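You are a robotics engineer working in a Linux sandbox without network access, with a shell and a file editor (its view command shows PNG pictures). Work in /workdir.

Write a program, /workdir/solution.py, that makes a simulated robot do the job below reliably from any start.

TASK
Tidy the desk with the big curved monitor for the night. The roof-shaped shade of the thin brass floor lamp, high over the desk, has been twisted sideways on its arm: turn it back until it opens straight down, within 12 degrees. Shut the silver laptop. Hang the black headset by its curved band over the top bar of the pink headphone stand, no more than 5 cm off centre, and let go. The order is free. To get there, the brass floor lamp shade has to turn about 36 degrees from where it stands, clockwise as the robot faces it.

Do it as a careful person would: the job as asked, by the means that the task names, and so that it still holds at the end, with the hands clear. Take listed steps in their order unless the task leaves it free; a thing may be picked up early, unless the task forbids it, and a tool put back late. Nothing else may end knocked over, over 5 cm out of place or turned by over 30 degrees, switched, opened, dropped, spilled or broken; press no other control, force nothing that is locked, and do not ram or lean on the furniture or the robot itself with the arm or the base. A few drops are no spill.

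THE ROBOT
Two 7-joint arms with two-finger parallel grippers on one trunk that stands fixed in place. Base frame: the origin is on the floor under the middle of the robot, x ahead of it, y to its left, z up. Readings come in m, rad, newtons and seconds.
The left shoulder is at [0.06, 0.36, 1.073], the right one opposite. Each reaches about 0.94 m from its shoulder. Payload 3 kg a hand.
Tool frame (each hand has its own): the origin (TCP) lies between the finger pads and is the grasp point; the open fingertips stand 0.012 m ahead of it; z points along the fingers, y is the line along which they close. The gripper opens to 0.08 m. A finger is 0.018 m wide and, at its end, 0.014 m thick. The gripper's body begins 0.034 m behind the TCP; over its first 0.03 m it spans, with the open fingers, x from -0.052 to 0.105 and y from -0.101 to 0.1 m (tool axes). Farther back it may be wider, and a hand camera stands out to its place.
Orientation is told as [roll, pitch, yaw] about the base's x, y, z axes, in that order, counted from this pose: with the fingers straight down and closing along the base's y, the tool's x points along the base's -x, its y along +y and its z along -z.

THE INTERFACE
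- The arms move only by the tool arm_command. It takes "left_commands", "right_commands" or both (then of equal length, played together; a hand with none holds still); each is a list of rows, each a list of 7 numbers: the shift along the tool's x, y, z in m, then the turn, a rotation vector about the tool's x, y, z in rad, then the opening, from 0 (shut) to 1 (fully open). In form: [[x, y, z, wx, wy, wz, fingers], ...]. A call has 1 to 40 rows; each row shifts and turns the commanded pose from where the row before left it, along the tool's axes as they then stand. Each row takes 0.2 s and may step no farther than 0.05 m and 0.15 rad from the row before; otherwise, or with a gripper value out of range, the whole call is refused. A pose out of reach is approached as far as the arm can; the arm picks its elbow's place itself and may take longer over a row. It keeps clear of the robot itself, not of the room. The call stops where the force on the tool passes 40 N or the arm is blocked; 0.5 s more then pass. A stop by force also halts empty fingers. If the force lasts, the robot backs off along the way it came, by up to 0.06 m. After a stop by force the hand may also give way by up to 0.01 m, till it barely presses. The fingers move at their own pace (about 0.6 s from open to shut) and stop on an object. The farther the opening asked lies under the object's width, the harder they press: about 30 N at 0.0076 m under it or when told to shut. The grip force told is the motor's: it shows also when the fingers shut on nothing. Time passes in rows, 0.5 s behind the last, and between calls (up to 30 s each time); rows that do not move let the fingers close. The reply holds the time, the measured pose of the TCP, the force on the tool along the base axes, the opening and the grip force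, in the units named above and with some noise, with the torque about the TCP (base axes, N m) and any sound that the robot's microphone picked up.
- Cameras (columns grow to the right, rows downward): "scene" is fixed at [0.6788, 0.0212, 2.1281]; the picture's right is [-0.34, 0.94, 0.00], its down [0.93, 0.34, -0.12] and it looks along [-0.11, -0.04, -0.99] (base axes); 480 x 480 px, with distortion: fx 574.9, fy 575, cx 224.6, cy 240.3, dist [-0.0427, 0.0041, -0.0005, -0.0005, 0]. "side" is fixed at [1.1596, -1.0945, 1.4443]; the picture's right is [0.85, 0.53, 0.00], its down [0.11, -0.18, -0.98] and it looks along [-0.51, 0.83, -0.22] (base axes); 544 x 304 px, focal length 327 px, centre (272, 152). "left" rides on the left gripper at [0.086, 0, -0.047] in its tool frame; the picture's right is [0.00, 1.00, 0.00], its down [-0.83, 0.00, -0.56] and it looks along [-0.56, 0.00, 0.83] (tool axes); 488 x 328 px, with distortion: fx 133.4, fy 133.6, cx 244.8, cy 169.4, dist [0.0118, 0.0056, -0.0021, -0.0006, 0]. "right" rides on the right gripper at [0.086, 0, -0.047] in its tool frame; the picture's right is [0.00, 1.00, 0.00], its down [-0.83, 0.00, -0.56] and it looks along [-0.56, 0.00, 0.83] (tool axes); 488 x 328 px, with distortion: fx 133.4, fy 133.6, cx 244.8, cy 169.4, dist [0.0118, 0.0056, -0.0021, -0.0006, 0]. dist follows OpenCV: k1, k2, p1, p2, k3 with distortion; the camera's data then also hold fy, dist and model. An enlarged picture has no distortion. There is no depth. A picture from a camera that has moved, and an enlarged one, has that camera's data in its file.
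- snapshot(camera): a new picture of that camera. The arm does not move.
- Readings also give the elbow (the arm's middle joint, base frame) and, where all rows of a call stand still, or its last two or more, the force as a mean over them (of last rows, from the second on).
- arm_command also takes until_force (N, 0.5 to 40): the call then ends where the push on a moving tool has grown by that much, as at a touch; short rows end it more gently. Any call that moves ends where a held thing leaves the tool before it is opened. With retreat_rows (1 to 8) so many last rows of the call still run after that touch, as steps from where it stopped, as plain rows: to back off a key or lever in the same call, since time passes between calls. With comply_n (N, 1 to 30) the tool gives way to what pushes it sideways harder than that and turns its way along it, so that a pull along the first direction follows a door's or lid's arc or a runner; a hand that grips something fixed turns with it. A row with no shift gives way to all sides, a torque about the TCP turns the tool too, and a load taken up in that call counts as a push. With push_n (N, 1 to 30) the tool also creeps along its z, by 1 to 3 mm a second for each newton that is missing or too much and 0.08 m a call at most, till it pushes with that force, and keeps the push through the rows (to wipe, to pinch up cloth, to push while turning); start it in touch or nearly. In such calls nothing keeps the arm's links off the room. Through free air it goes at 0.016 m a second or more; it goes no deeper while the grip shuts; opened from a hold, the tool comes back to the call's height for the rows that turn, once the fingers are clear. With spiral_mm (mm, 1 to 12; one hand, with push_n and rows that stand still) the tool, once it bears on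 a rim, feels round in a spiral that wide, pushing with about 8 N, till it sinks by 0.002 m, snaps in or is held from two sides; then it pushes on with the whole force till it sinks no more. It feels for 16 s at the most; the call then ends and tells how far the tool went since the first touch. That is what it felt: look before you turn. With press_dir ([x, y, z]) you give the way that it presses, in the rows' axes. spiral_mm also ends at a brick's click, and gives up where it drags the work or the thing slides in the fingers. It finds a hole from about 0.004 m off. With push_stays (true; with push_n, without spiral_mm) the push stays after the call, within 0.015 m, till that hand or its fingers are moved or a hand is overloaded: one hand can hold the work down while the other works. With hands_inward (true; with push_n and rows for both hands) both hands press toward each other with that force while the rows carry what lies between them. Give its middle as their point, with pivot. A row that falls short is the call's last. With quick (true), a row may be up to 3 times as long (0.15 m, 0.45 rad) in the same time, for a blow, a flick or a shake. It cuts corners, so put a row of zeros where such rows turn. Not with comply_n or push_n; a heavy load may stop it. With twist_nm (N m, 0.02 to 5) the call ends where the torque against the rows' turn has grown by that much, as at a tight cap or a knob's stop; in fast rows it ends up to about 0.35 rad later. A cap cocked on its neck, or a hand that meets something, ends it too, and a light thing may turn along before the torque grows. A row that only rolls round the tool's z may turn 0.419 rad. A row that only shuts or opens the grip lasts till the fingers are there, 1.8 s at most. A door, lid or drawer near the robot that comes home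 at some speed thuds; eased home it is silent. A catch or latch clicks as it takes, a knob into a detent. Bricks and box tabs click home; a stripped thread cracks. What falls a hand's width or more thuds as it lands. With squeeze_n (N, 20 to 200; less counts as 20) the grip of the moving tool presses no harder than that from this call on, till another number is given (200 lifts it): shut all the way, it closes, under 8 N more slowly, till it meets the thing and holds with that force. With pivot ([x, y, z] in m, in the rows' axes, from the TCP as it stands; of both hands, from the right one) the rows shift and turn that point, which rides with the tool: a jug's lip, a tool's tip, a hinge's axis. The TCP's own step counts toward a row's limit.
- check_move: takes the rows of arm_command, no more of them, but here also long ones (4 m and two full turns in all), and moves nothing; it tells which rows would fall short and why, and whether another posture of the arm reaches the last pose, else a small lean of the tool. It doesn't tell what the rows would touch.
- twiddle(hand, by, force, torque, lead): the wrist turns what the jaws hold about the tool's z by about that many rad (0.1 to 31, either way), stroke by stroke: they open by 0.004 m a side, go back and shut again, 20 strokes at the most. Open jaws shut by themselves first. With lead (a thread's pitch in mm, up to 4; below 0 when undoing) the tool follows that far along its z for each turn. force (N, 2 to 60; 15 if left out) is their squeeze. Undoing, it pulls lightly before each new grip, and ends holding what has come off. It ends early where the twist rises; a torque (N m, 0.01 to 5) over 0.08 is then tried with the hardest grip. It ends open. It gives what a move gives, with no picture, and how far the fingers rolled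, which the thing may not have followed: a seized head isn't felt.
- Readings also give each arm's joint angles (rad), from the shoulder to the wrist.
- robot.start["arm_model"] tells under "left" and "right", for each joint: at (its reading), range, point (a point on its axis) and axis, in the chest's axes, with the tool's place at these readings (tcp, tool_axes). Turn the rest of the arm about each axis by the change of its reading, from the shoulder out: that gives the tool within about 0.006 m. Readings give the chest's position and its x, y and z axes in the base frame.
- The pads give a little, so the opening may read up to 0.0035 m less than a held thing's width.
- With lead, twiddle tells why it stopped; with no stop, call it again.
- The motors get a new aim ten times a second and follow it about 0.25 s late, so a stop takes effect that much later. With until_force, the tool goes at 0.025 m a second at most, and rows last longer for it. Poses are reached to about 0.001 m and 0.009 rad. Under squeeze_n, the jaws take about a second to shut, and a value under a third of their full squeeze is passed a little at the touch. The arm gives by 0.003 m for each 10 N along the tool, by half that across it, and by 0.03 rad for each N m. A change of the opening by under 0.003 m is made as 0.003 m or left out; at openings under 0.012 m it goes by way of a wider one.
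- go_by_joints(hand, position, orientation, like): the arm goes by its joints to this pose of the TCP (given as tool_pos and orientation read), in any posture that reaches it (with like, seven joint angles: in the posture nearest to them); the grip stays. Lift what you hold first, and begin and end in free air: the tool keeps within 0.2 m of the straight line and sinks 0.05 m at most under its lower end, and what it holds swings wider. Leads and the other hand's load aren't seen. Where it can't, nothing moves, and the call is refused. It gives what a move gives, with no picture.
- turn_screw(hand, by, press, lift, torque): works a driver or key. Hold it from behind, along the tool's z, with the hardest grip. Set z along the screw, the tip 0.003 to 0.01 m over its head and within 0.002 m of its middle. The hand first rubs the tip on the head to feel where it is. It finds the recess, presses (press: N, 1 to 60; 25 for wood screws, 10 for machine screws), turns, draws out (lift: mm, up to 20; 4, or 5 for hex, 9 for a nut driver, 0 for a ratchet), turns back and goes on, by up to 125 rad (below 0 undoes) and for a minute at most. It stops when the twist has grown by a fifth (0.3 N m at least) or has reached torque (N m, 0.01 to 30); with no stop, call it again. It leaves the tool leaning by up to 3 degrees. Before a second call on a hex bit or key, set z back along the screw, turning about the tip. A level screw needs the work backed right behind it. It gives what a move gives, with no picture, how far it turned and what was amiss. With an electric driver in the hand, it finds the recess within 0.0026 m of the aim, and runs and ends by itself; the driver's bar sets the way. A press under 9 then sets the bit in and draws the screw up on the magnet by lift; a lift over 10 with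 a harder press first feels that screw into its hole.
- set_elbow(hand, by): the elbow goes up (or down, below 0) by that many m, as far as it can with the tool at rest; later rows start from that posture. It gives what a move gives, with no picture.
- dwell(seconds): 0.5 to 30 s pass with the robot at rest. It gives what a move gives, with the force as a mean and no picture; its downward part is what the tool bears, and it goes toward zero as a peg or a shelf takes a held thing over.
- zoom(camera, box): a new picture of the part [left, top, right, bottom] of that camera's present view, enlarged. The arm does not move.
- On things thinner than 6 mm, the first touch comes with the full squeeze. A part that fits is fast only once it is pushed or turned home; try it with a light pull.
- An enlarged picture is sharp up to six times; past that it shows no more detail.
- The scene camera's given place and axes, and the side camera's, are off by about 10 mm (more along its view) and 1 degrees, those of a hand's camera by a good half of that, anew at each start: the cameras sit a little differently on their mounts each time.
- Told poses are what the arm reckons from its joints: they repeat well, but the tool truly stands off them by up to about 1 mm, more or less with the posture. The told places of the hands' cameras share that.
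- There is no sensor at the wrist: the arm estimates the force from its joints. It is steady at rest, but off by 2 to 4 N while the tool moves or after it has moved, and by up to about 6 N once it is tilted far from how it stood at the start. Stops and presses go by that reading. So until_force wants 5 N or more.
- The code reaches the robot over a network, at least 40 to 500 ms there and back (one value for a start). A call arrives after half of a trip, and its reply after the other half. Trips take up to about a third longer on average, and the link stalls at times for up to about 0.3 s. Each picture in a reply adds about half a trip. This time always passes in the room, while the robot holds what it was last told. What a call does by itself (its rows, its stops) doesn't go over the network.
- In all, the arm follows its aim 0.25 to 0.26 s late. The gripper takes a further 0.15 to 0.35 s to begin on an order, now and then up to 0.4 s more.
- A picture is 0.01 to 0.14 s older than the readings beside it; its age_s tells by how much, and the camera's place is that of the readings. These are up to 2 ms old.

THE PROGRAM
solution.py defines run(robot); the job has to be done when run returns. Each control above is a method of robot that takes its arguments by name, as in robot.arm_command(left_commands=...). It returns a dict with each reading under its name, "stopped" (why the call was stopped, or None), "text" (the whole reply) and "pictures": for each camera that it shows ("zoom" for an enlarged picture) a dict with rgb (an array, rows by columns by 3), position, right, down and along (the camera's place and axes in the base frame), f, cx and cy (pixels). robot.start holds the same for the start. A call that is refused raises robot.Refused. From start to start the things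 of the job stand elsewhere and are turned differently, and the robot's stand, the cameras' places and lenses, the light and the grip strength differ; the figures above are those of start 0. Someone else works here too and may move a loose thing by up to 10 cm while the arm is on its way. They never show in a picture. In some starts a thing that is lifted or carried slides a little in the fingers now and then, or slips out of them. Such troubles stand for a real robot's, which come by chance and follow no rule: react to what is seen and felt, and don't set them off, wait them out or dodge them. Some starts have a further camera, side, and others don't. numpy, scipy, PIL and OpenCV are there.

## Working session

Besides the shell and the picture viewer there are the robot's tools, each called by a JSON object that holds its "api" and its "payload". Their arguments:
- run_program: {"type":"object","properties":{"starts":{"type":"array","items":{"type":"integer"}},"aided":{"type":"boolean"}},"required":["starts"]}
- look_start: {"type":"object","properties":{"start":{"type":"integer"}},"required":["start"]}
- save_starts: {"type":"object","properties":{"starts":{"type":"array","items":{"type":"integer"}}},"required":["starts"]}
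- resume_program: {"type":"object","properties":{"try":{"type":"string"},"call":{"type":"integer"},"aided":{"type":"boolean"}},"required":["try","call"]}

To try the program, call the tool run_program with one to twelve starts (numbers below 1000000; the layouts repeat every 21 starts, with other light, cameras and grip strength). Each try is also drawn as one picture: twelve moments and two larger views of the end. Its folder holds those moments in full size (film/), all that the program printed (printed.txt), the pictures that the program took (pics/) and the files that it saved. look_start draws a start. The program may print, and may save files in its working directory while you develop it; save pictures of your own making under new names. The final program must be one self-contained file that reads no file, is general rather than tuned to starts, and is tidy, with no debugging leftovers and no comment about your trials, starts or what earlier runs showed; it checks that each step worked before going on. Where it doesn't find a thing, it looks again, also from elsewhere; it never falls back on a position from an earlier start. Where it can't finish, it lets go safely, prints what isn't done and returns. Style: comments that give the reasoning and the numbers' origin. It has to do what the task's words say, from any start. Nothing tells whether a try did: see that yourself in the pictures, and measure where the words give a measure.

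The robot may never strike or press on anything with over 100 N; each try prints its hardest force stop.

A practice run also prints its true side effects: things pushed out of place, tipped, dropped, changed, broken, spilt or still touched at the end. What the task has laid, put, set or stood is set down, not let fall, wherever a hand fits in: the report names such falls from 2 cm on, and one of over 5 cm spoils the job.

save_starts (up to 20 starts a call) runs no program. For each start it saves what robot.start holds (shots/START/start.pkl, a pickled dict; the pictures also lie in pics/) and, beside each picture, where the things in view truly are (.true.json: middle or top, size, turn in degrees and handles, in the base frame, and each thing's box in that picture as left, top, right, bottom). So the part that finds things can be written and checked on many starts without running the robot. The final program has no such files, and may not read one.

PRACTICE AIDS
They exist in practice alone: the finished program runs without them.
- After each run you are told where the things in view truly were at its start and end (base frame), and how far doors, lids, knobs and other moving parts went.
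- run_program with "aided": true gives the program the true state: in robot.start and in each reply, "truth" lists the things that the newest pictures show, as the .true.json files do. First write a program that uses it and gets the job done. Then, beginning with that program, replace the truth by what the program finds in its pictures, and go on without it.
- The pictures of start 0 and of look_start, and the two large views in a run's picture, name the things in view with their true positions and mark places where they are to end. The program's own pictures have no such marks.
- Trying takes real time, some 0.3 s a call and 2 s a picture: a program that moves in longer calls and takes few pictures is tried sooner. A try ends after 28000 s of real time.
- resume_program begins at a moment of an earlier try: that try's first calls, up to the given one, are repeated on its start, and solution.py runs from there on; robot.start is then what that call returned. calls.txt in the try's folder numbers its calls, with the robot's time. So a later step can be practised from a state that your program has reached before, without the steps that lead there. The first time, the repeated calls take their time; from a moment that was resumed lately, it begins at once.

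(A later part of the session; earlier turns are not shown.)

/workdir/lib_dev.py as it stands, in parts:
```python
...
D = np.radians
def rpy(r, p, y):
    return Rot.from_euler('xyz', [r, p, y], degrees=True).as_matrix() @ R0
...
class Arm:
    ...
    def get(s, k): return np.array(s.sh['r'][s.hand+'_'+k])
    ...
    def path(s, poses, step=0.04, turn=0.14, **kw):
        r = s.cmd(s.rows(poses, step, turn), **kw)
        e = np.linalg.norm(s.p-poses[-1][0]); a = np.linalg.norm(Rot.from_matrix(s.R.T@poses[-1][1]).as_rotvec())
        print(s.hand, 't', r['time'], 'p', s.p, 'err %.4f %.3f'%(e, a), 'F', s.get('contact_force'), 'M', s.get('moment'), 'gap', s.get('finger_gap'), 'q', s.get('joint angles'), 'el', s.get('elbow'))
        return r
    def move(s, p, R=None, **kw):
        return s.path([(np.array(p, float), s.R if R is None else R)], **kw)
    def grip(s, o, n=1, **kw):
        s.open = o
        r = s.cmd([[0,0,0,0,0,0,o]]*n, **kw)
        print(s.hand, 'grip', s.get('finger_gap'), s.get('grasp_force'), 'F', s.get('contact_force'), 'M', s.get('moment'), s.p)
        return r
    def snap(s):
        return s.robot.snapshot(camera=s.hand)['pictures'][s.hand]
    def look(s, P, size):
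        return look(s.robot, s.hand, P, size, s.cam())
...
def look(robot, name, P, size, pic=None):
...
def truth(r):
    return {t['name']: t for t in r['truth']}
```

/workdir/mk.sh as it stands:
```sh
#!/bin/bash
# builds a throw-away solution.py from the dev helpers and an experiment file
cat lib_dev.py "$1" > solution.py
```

View /workdir/view/a.png

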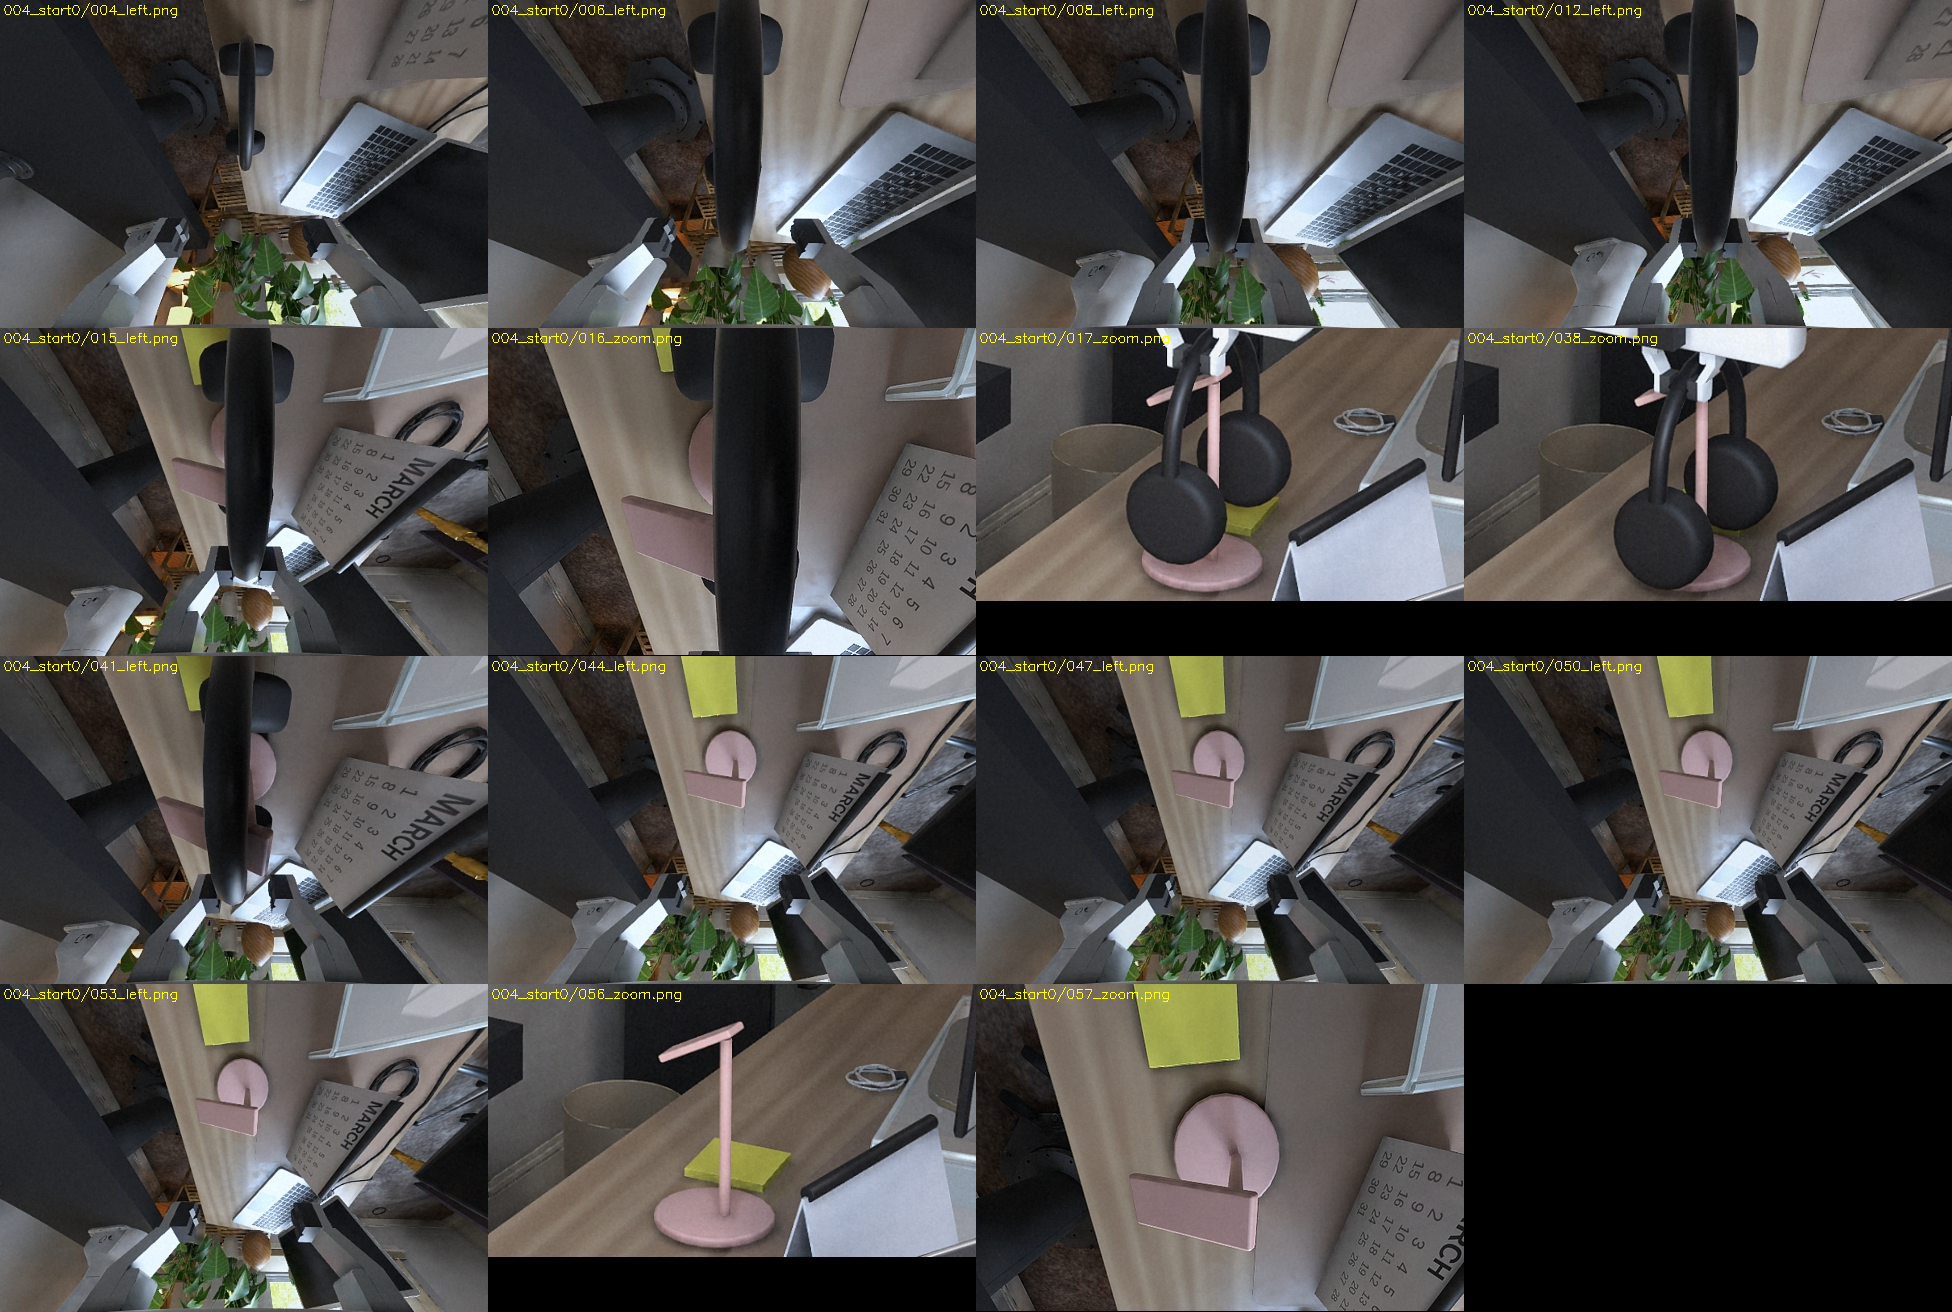

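```bash
cd /workdir; cat > e3.py <<'EOF'
def show(r, names=('headset','headphone stand')):
    for t in r.get('truth',[]):
        if t['name'] in names: print('   ',t['name'],t['centre'],t.get('yaw'),t.get('tilt'),t.get('foot_top_z'),t.get('now'),t.get('pivot'))
def lamp(robot,L,T):
    pv=np.array(T['brass floor lamp shade']['pivot']); ax=pv+[-0.196,0,0]
    def pose(ang,depth):
        Rx=Rot.from_rotvec([D(ang),0,0]).as_matrix()
        return ax+[depth,0,0]+Rx@[0,0.0543-0.022*0.743,-0.0105+0.022*0.669], Rx@Rot.from_rotvec([D(48),0,0]).as_matrix()@rpy(0,-90,0)
    L.open=0.5
    L.move(*pose(-36,-0.09)); L.snap()
    L.move(*pose(-36,0.012),step=0.015); L.snap()
    L.grip(0,squeeze_n=40); show(robot.snapshot(camera='left'),('brass floor lamp shade',))
    for a in range(-30,1,6):
        L.path([pose(a-3,0.012),pose(a,0.012)]); show(L.sh['r'],('brass floor lamp shade',))
    L.grip(0.3); show(L.sh['r'],('brass floor lamp shade',))
    L.move(*pose(0,-0.1),step=0.02); show(robot.snapshot(camera='left'),('brass floor lamp shade',))
    L.open=1
    L.move([0.33,0.25,1.2],rpy(0,0,0))
def headset(robot,L,T,dy=0.0):
    c=np.array(T['headset']['centre']); yaw=T['headset']['yaw']; st=np.array(T['headphone stand']['centre'])
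    yaw=(yaw+45)%180-45
    u=np.array([-np.sin(D(yaw)),np.cos(D(yaw)),0])
    g=np.array([c[0],c[1],0.72+0.1775-0.008])-0.032*u
    L.move(g+[0,0,0.10], rpy(0,0,yaw-90))
    L.move(g,step=0.02)
    L.grip(0,squeeze_n=40); show(robot.snapshot(camera='left'))
    z=g[2]+0.032
    L.move([g[0],g[1],z],step=0.01)
    x=st[0]+0.0095+0.032
    L.path([([x,st[1]-0.12,z],rpy(0,0,0)),([x,st[1]+dy,z],rpy(0,0,0))],step=0.02)
    show(robot.snapshot(camera='left')); L.look([st[0],st[1],0.86],0.15)
    look(robot,'side',st,0.25)
    L.move(L.p-[0,0,0.026],step=0.002,until_force=5); show(L.sh['r']); print(L.sh['r']['text'][:300])
    look(robot,'side',st,0.25)
    L.grip(0.3); show(robot.snapshot(camera='left'))
    L.grip(0.8); show(L.sh['r']); L.move(L.p+[0,0,0.08],step=0.02)
    for k in range(3):
        show(robot.snapshot(camera='left')); robot.dwell(seconds=10)
    look(robot,'side',st,0.25); L.look([st[0],st[1],0.84],0.2)
    L.move([0.35,0.35,1.2])
def laptop(robot,A,T):
    t=T['silver laptop lid']; pv=np.array(t['pivot']); a=np.array(t['axis']); a/=np.linalg.norm(a); f=np.cross([0,0,1],a); up=np.array([0,0,1.])
    yaw=np.degrees(np.arctan2(-f[1],-f[0]))
    def pose(ang,r=0.20,back=0.014):
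        d=f*np.cos(D(ang))+up*np.sin(D(ang)); n=-f*np.sin(D(ang))+up*np.cos(D(ang))
        R=rpy(0,-15*np.clip(ang/104,0,1),yaw)
        return pv+r*d+back*n-0.008*R[:,2],R
    A.open=0
    p,R=pose(104,back=0.04)
    A.move(p+[0,0,0.08],R); A.snap(); A.move(p,R,step=0.02); A.snap()
    for k in range(104,8,-16):
        A.path([pose(b) for b in range(k,k-16,-4)]); show(A.sh['r'],('silver laptop lid',))
    A.snap()
    A.move(A.p-[0,0,0.06],step=0.003,until_force=25); show(A.sh['r'],('silver laptop lid',)); print(A.sh['r']['text'][:200])
    A.move(A.p+[0,0,0.15]); r=robot.snapshot(camera='right'); show(r,('silver laptop lid',))
def run(robot):
    sh = {'r': robot.start}
    L, Rr = Arm(robot,'left',sh), Arm(robot,'right',sh)
    T=truth(robot.start)
    Rr.move([0.33,-0.40,1.35], rpy(0,0,0))
    lamp(robot,L,T); headset(robot,L,T); laptop(robot,Rr,T)
    r=robot.snapshot(camera='scene'); show(r)
    for t in r['truth']: print(t)
EOF
sed -i "s/'q', s.get('joint angles'), 'el', s.get('elbow'))/'q', list(map(float,s.get('joint angles').round(2))))/" lib_dev.py; ./mk.sh e3.py
```

```text
(no output)
```

{"api": "run_program", "payload": {"starts": [0], "aided": true}}

```text
start 0: the program ran to its end; ended at 108 s after 56 calls; force stops 1, the hardest at 40 N; side effects: silver laptop was pushed out of place; picture: runs/005_start0/film.png
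truly, at the start (base frame, m): brass floor lamp shade middle [0.711, 0.067, 1.32], turned to -36.0 degrees (shut -40.0, open 40.0); silver laptop lid middle [0.785, -0.242, 0.844], turned to 104.1 degrees (shut 0.0, open 130.0); headset middle [0.417, 0.048, 0.813], turned -9.0 degrees; headphone stand middle [0.528, 0.22, 0.812], turned -90.0 degrees
truly, at the end (base frame, m): brass floor lamp shade middle [0.71, 0.059, 1.322], turned to 0.2 degrees (shut -40.0, open 40.0); silver laptop lid middle [0.583, -0.163, 0.739], turned to -0.0 degrees (shut 0.0, open 130.0); headset middle [0.538, 0.221, 0.828], turned 90.0 degrees; headphone stand middle [0.528, 0.22, 0.812], turned -90.0 degrees; silver laptop middle [0.583, -0.163, 0.726], turned -124.0 degrees; silver laptop power button middle [0.579, -0.339, 0.734], slid to -0.0 (shut 0.0, open 0.002); desk calendar middle [0.7, 0.14, 0.79], turned -100.0 degrees; mist diffuser lid middle [0.6, -0.525, 0.767], turned to -0.0 degrees (shut 0.0, open 100.0); curved monitor middle [0.735, 0.494, 1.06], turned -79.0 degrees
truly, parts that move: brass floor lamp shade turns from -40 (shut) to 40 (open) degrees: -36 at the start, -36 to 0.2 on the way, 0.2 at the end; silver laptop lid turns from 0 (shut) to 130 (open) degrees: 104.1 at the start, -0 to 104.1 on the way, -0 at the end; brass floor lamp switch turns from -12 (shut) to 12 (open) degrees: -12 at the start, -12 to -12 on the way, -12 at the end; silver laptop power button slides from 0 (shut) to 2 (open) mm: -0 at the start, -0 to -0 on the way, -0 at the end; mist diffuser lid turns from 0 (shut) to 100 (open) degrees: -0 at the start, -0 to -0 on the way, -0 at the end; mist diffuser mist button slides from 0 (shut) to 2 (open) mm: -0 at the start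, -0 to -0 on the way, -0 at the end
ow 20 (right hand): the force on the tool passed its limit at 40 N (the readings are from after the stop); the commanded pose is now the measured one
right t 105.4 p [ 0.5837 -0.1308  0.7537] err 0.0125 0.007 F [-0.6 -0.3  2.5] M [-0.18  0.07  0.02] gap 0.0095 q [0.61, 0.64, -0.18, 2.09, 0.24, 0.41, 0.74]
    silver laptop lid [0.583, -0.163, 0.739] None None None -0.0 [0.676, -0.226, 0.736]
time: 105.4
left_tool_pos: [0.3512, 0.3495, 1.2001]
left_orientation: [0.003, -0.005, 0.004]
left_contact_force: [-0.5, -0.7, -1.2]
left_moment: [-0.1, 0.08, 0.07]
left_finger_gap: 0.0638
left_grasp_f
right t 106.9 p [ 0.5835 -0.1312  0.9032] err 0.0007 0.002 F [-0.3  0.3  0.9] M [-0.08  0.14 -0.09] gap 0.0 q [0.68, 0.31, -0.27, 2.15, 0.11, 0.69, 0.82]
    silver laptop lid [0.583, -0.163, 0.739] None None None -0.0 [0.676, -0.226, 0.736]
    headset [0.538, 0.221, 0.828] 90.0 1 [0.734, 0.922] None None
    headphone stand [0.528, 0.22, 0.812] -90.0 1 [0.72, 0.904] None None
{'name': 'brass floor lamp shade', 'centre': [0.71, 0.059, 1.322], 'moves': 'turns', 'axis': [1.0, 0.0, 0.0], 'pivot': [0.802, 0.059, 1.31], 'now': 0.2, 'shut_open': [-40.0, 40.0]}
{'name': 'silver laptop lid', 'centre': [0.583, -0.163, 0.739], 'handles': [[0.491, -0.101, 0.739]], 'moves': 'turns', 'axis': [0.56, 0.83, 0.0], 'pivot': [0.676, -0.226, 0.736], 'now': -0.0, 'shut_open': [0.0, 130.0]}
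{'name': 'headset', 'centre': [0.538, 0.221, 0.828], 'size': [0.084, 0.171, 0.186], 'yaw': 90.0, 'tilt': 1, 'foot_top_z': [0.734, 0.922]}
{'name': 'headphone stand', 'centre': [0.528, 0.22, 0.812], 'size': [0.104, 0.104, 0.182], 'yaw': -90.0, 'tilt': 1, 'foot_top_z': [0.72, 0.904]}
{'name': 'silver laptop', 'centre': [0.583, -0.163, 0.726], 'size': [0.325, 0.225, 0.013], 'yaw': -124.0, 'tilt': 0, 'foot_top_z': [0.72, 0.733]}
{'name': 'silver laptop power button', 'centre': [0.579, -0.339, 0.734], 'handles': [[0.579, -0.339, 0.735]], 'moves': 'slides', 'axis': [0.0, 0.0, -1.0], 'now': -0.0, 'shut_open': [0.0, 0.002]}
{'name': 'desk calendar', 'centre': [0.7, 0.14, 0.79], 'size': [0.19, 0.072, 0.136], 'yaw': -100.0, 'tilt': 0, 'foot_top_z': [0.722, 0.858]}
{'name': 'mist diffuser lid', 'centre': [0.6, -0.525, 0.767], 'handles': [[0.66, -0.49, 0.757]], 'moves': 'turns', 'axis': [0.5, -0.87, 0.0], 'pivot': [0.532, -0.564, 0.747], 'now': -0.0, 'shut_open': [0.0, 100.0]}
{'name': 'curved monitor', 'centre': [0.735, 0.494, 1.06], 'size': [0.704, 0.2, 0.507], 'yaw': -79.0, 'tilt': 0, 'foot_top_z': [0.807, 1.314]}
```

```bash
cd /workdir; grep -v -e '^left_' -e '^time' -e '^right_' runs/005_start0/printed.txt | cut -c1-190 | head -90
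```

```text
right t 2.0 p [ 0.3296 -0.4001  1.3494] err 0.0007 0.001 F [-0.2  0.1  0.4] M [-0.01  0.19  0.13] gap 0.0801 q [0.46, -0.81, -0.29, 2.0, -0.22, 1.93, 0.18]
left t 5.6 p [0.5155 0.0929 1.292 ] err 0.0011 0.003 F [ 0.8 -2.5 -1.1] M [-0.06  0.28  0.18] gap 0.04 q [0.19, -0.52, 0.37, 2.38, -1.94, 0.54, 2.0]
left t 8.1 p [0.618  0.0934 1.2907] err 0.0005 0.006 F [ 0.6 -1.  -2.5] M [-0.28  0.13  0.  ] gap 0.04 q [0.15, -0.22, 0.33, 2.13, -2.12, 0.56, 2.06]
left grip 0.002 30.3 F [ 6.3 -3.8 -0.5] M [-0.26  0.55  0.15] [0.6177 0.0934 1.2906]
    brass floor lamp shade [0.71, 0.067, 1.32] None None None -36.0 [0.802, 0.06, 1.31]
left t 11.2 p [0.6178 0.095  1.2941] err 0.0006 0.001 F [ 1.4 -1.5 -3.9] M [-0.29 -0.08  0.08] gap 0.002 q [0.14, -0.23, 0.33, 2.12, -2.11, 0.54, 1.95]
    brass floor lamp shade [0.71, 0.066, 1.32] None None None -30.2 [0.802, 0.06, 1.31]
left t 12.4 p [0.6179 0.0962 1.298 ] err 0.0005 0.004 F [-1.2 -2.4 -7.4] M [-0.19 -0.27  0.33] gap 0.002 q [0.13, -0.23, 0.33, 2.12, -2.1, 0.53, 1.83]
    brass floor lamp shade [0.711, 0.064, 1.321] None None None -24.2 [0.802, 0.059, 1.31]
left t 13.5 p [0.6182 0.0972 1.3022] err 0.0003 0.003 F [-2.1 -2.  -7.1] M [-0.09  0.28  0.34] gap 0.002 q [0.12, -0.24, 0.34, 2.11, -2.09, 0.52, 1.71]
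    brass floor lamp shade [0.711, 0.063, 1.322] None None None -17.9 [0.802, 0.059, 1.31]
left t 14.7 p [0.618 0.098 1.306] err 0.0002 0.003 F [-1.7 -2.1 -8. ] M [-0.35 -0.1  -0.09] gap 0.002 q [0.11, -0.24, 0.34, 2.11, -2.08, 0.52, 1.6]
    brass floor lamp shade [0.711, 0.062, 1.322] None None None -12.0 [0.802, 0.059, 1.31]
left t 16.0 p [0.6178 0.0981 1.3101] err 0.0003 0.003 F [-1.4 -0.3 -5. ] M [-0.29  0.11 -0.16] gap 0.002 q [0.1, -0.24, 0.35, 2.1, -2.07, 0.51, 1.48]
    brass floor lamp shade [0.71, 0.061, 1.322] None None None -6.0 [0.802, 0.059, 1.31]
left t 17.1 p [0.6179 0.0978 1.3138] err 0.0005 0.000 F [-2.3 -4.8 -7.5] M [-0.12  0.1   0.66] gap 0.002 q [0.1, -0.25, 0.35, 2.1, -2.06, 0.5, 1.37]
    brass floor lamp shade [0.71, 0.059, 1.322] None None None -0.0 [0.802, 0.059, 1.31]
left grip 0.0241 0.1 F [ 0.5 -3.8 -2.8] M [-0.04 -0.14  0.28] [0.6179 0.0977 1.3141]
    brass floor lamp shade [0.71, 0.059, 1.322] None None None 0.2 [0.802, 0.059, 1.31]
left t 21.0 p [0.5071 0.0987 1.315 ] err 0.0015 0.007 F [ 2.  -1.  -2.5] M [-0.25  0.08 -0.03] gap 0.0241 q [0.16, -0.58, 0.36, 2.37, -1.88, 0.48, 1.3]
    brass floor lamp shade [0.71, 0.059, 1.322] None None None 0.2 [0.802, 0.059, 1.31]
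left t 24.7 p [0.3301 0.2488 1.1994] err 0.0013 0.008 F [-1.8 -2.9  0.2] M [ 0.29 -0.06 -0.01] gap 0.0801 q [0.55, -0.86, -0.11, 2.48, -0.08, 1.52, 0.49]
left t 28.0 p [0.4117 0.0167 0.9885] err 0.0011 0.008 F [-1.3 -0.2  0.6] M [-0.08  0.07  0.1 ] gap 0.0801 q [1.04, -0.06, -0.26, 2.36, -0.02, 0.84, -0.94]
left t 29.8 p [0.4117 0.0167 0.8895] err 0.0004 0.004 F [ 1.3 -1.1 -1.2] M [-0.02  0.15 -0.06] gap 0.0801 q [1.01, 0.15, -0.24, 2.42, 0.06, 0.58, -1.0]
left grip 0.0157 30.5 F [0.9 0.5 0.3] M [ 0.03  0.04 -0.01] [0.4117 0.0167 0.8893]
    headset [0.417, 0.048, 0.813] -9.0 0 [0.72, 0.906] None None
    headphone stand [0.528, 0.22, 0.812] -90.0 1 [0.72, 0.904] None None
left t 33.4 p [0.4126 0.0164 0.9224] err 0.0011 0.002 F [-1.  -1.9 -3. ] M [-0.05  0.11 -0.03] gap 0.0157 q [1.01, 0.07, -0.24, 2.41, 0.03, 0.66, -0.98]
left t 37.9 p [0.5679 0.221  0.9228] err 0.0023 0.007 F [-2.1 -2.1 -2.5] M [ 0.16 -0.52 -0.15] gap 0.0157 q [0.87, 0.18, -0.6, 2.3, 0.16, 0.69, 0.16]
    headset [0.537, 0.221, 0.846] 90.0 1 [0.752, 0.94] None None
    headphone stand [0.528, 0.22, 0.812] -90.0 1 [0.72, 0.904] None None
STOPPED stopped in row 12 (left hand): the force on the tool changed by as much as was asked; the commanded pose now lies on the row's line, as far along as the tool got
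left t 42.0 p [0.569  0.2204 0.905 ] err 0.0083 0.001 F [ 0.8 -0.7 -1.6] M [-0.09  0.16 -0.09] gap 0.0157 q [0.9, 0.24, -0.62, 2.3, 0.22, 0.66, 0.12]
    headset [0.538, 0.221, 0.828] 90.0 1 [0.734, 0.922] None None
    headphone stand [0.528, 0.22, 0.812] -90.0 1 [0.72, 0.904] None None
left grip 0.0238 0.1 F [ 1.  -0.9 -0.3] M [ 0.02  0.28 -0.08] [0.5691 0.2203 0.9051]
    headset [0.538, 0.221, 0.828] 90.0 1 [0.734, 0.922] None None
    headphone stand [0.528, 0.22, 0.812] -90.0 1 [0.72, 0.904] None None
left grip 0.0638 0.1 F [ 0.9 -0.9 -0.1] M [ 0.01  0.27 -0.08] [0.5691 0.2204 0.9051]
    headset [0.538, 0.221, 0.828] 90.0 1 [0.734, 0.922] None None
    headphone stand [0.528, 0.22, 0.812] -90.0 1 [0.72, 0.904] None None
left t 47.4 p [0.5682 0.2206 0.9851] err 0.0009 0.000 F [ 1.6 -0.6 -0.4] M [0.25 0.18 0.  ] gap 0.0638 q [0.92, 0.05, -0.66, 2.25, 0.04, 0.84, 0.24]
    headset [0.538, 0.221, 0.828] 90.0 1 [0.734, 0.922] None None
    headphone stand [0.528, 0.22, 0.812] -90.0 1 [0.72, 0.904] None None
    headset [0.538, 0.221, 0.828] 90.0 1 [0.734, 0.922] None None
    headphone stand [0.528, 0.22, 0.812] -90.0 1 [0.72, 0.904] None None
    headset [0.538, 0.221, 0.828] 90.0 1 [0.734, 0.922] None None
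    headphone stand [0.528, 0.22, 0.812] -90.0 1 [0.72, 0.904] None None
left t 84.6 p [0.3509 0.3494 1.2001] err 0.0011 0.001 F [-1.5 -0.5 -1.5] M [ 0.03 -0.19  0.09] gap 0.0638 q [0.68, -0.96, -0.4, 2.46, -0.33, 1.6, 0.44]
right t 88.5 p [ 0.8347 -0.2693  1.0082] err 0.0013 0.007 F [-0.2 -1.   1.6] M [0.07 0.12 0.16] gap 0.0 q [0.4, 0.72, -0.36, 1.27, 0.1, 0.97, 0.59]
right t 90.6 p [ 0.8343 -0.2665  0.9282] err 0.0016 0.009 F [ 0.6 -0.4  1.7] M [0.06 0.13 0.  ] gap 0.0 q [0.39, 0.8, -0.34, 1.35, 0.12, 0.81, 0.6]
right t 92.5 p [ 0.7774 -0.2421  0.9432] err 0.0053 0.007 F [ 7.  -7.5  2.3] M [0.1  0.37 0.09] gap 0.0 q [0.49, 0.62, -0.36, 1.61, 0.08, 0.76, 0.66]
    silver laptop lid [0.746, -0.227, 0.849] None None None 100.2 [0.728, -0.217, 0.739]
right t 94.1 p [ 0.7269 -0.2105  0.9441] err 0.0028 0.007 F [ 6.6 -8.6  6.1] M [0.42 0.21 0.08] gap 0.0 q [0.56, 0.5, -0.35, 1.79, 0.06, 0.73, 0.71]
    silver laptop lid [0.72, -0.213, 0.848] None None None 84.7 [0.726, -0.216, 0.736]
right t 95.7 p [ 0.6813 -0.1844  0.9222] err 0.0027 0.011 F [ 7.  -4.7  3.6] M [-0.1   0.04  0.03] gap 0.0 q [0.62, 0.44, -0.34, 1.93, 0.04, 0.68, 0.77]
    silver laptop lid [0.682, -0.205, 0.844] None None None 72.4 [0.709, -0.22, 0.736]
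right t 97.2 p [ 0.6398 -0.1645  0.8955] err 0.0026 0.008 F [ 7.2 -5.2  5.8] M [ 0.09 -0.02  0.  ] gap 0.0 q [0.64, 0.41, -0.31, 2.04, 0.07, 0.64, 0.8]
    silver laptop lid [0.64, -0.196, 0.835] None None None 60.2 [0.684, -0.225, 0.736]
right t 98.7 p [ 0.6089 -0.1477  0.8529] err 0.0027 0.003 F [ 7.  -5.3 11.3] M [ 0.3  -0.07  0.18] gap 0.0 q [0.65, 0.44, -0.27, 2.11, 0.11, 0.55, 0.8]
    silver laptop lid [0.608, -0.181, 0.813] None None None 42.1 [0.676, -0.226, 0.736]
right t 100.2 p [ 0.5854 -0.1316  0.8013] err 0.0068 0.012 F [-0.9  2.4 15.9] M [0.28 0.38 0.11] gap 0.0 q [0.65, 0.53, -0.22, 2.13, 0.2, 0.48, 0.76]
    silver laptop lid [0.589, -0.167, 0.775] None None None 19.0 [0.676, -0.226, 0.736]
STOPPED stopped in row 20 (right hand): the force on the tool passed its limit at 40 N (the readings are from after the stop); the commanded pose is now the measured one
right t 105.4 p [ 0.5837 -0.1308  0.7537] err 0.0125 0.007 F [-0.6 -0.3  2.5] M [-0.18  0.07  0.02] gap 0.0095 q [0.61, 0.64, -0.18, 2.09, 0.24, 0.41, 0.74]
    silver laptop lid [0.583, -0.163, 0.739] None None None -0.0 [0.676, -0.226, 0.736]
right t 106.9 p [ 0.5835 -0.1312  0.9032] err 0.0007 0.002 F [-0.3  0.3  0.9] M [-0.08  0.14 -0.09] gap 0.0 q [0.68, 0.31, -0.27, 2.15, 0.11, 0.69, 0.82]
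    silver laptop lid [0.583, -0.163, 0.739] None None None -0.0 [0.676, -0.226, 0.736]
    headset [0.538, 0.221, 0.828] 90.0 1 [0.734, 0.922] None None
    headphone stand [0.528, 0.22, 0.812] -90.0 1 [0.72, 0.904] None None
{'name': 'brass floor lamp shade', 'centre': [0.71, 0.059, 1.322], 'moves': 'turns', 'axis': [1.0, 0.0, 0.0], 'pivot': [0.802, 0.059, 1.31], 'now': 0.2, 'shut_open': [-40.0, 40.0]}
{'name': 'silver laptop lid', 'centre': [0.583, -0.163, 0.739], 'handles': [[0.491, -0.101, 0.739]], 'moves': 'turns', 'axis': [0.56, 0.83, 0.0], 'pivot': [0.676, -0.226, 0.736], 'now': -0.0
{'name': 'headset', 'centre': [0.538, 0.221, 0.828], 'size': [0.084, 0.171, 0.186], 'yaw': 90.0, 'tilt': 1, 'foot_top_z': [0.734, 0.922]}
{'name': 'headphone stand', 'centre': [0.528, 0.22, 0.812], 'size': [0.104, 0.104, 0.182], 'yaw': -90.0, 'tilt': 1, 'foot_top_z': [0.72, 0.904]}
{'name': 'silver laptop', 'centre': [0.583, -0.163, 0.726], 'size': [0.325, 0.225, 0.013], 'yaw': -124.0, 'tilt': 0, 'foot_top_z': [0.72, 0.733]}
{'name': 'silver laptop power button', 'centre': [0.579, -0.339, 0.734], 'handles': [[0.579, -0.339, 0.735]], 'moves': 'slides', 'axis': [0.0, 0.0, -1.0], 'now': -0.0, 'shut_open': [0.0, 0.0
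{'name': 'desk calendar', 'centre': [0.7, 0.14, 0.79], 'size': [0.19, 0.072, 0.136], 'yaw': -100.0, 'tilt': 0, 'foot_top_z': [0.722, 0.858]}
{'name': 'mist diffuser lid', 'centre': [0.6, -0.525, 0.767], 'handles': [[0.66, -0.49, 0.757]], 'moves': 'turns', 'axis': [0.5, -0.87, 0.0], 'pivot': [0.532, -0.564, 0.747], 'now': -0.0, 's
{'name': 'curved monitor', 'centre': [0.735, 0.494, 1.06], 'size': [0.704, 0.2, 0.507], 'yaw': -79.0, 'tilt': 0, 'foot_top_z': [0.807, 1.314]}
```

View /workdir/runs/005_start0/film.png

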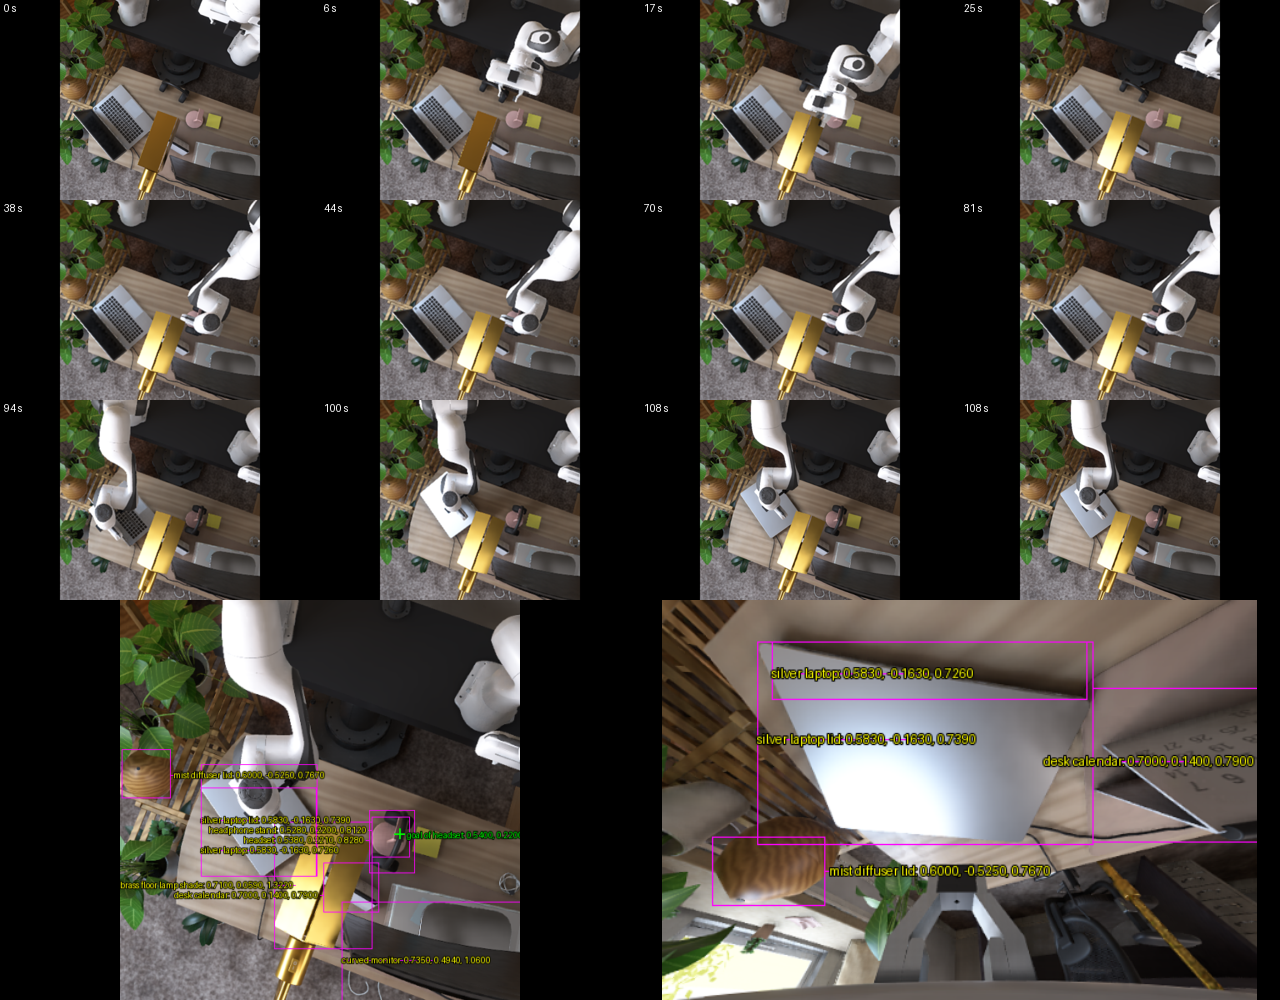

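```bash
cd /workdir; cat > e4.py <<'EOF'
def lid(r):
    return truth(r)['silver laptop lid']
def run(robot):
    sh = {'r': robot.start}
    L, A = Arm(robot,'left',sh), Arm(robot,'right',sh)
    T=truth(robot.start)
    t=T['silver laptop lid']; pv=np.array(t['pivot']); a=np.array([np.sin(D(28)),np.cos(D(28)),0]); f=np.cross([0,0,1],a); up=np.array([0,0,1.])
    L.move([0.30,0.40,1.40])
    def pose(ang,r=0.212):
        d=f*np.cos(D(ang))+up*np.sin(D(ang)); n=-f*np.sin(D(ang))+up*np.cos(D(ang))
        return pv+r*d+0.003*n, np.c_[np.cross(n,-d),n,-d]
    A.open=0.5
    p,R=pose(104.1,0.26)
    A.path([([0.45,pv[1]-0.08,1.2],rpy(0,0,-60)),(p-[0.04,0,-0.03],rpy(0,0,-118)),(p,R)]); A.move(*pose(104.1),step=0.015)
    A.grip(0,squeeze_n=200); robot.snapshot(camera='right')
    F0,M0=A.get('contact_force'),A.get('moment')
    out=[]
    for k in range(104,50,-12):
        A.path([pose(b) for b in range(k-2,k-13,-2)]); l=lid(sh['r'])
        F,M=A.get('contact_force'),A.get('moment')
        out.append('%d/%.0f d=%.0f,%.0f tau=%.1f(M %.1f)'%(k-12,l['now'],1000*(l['pivot']-pv)@f,1000*(l['pivot']-pv)[2],(np.cross(A.p-l['pivot'],F)+M)@a,M@a))
        if sh['r']['stopped']: break
    print(' | '.join(out))
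EOF
./mk.sh e4.py
```

```text
(no output)
```

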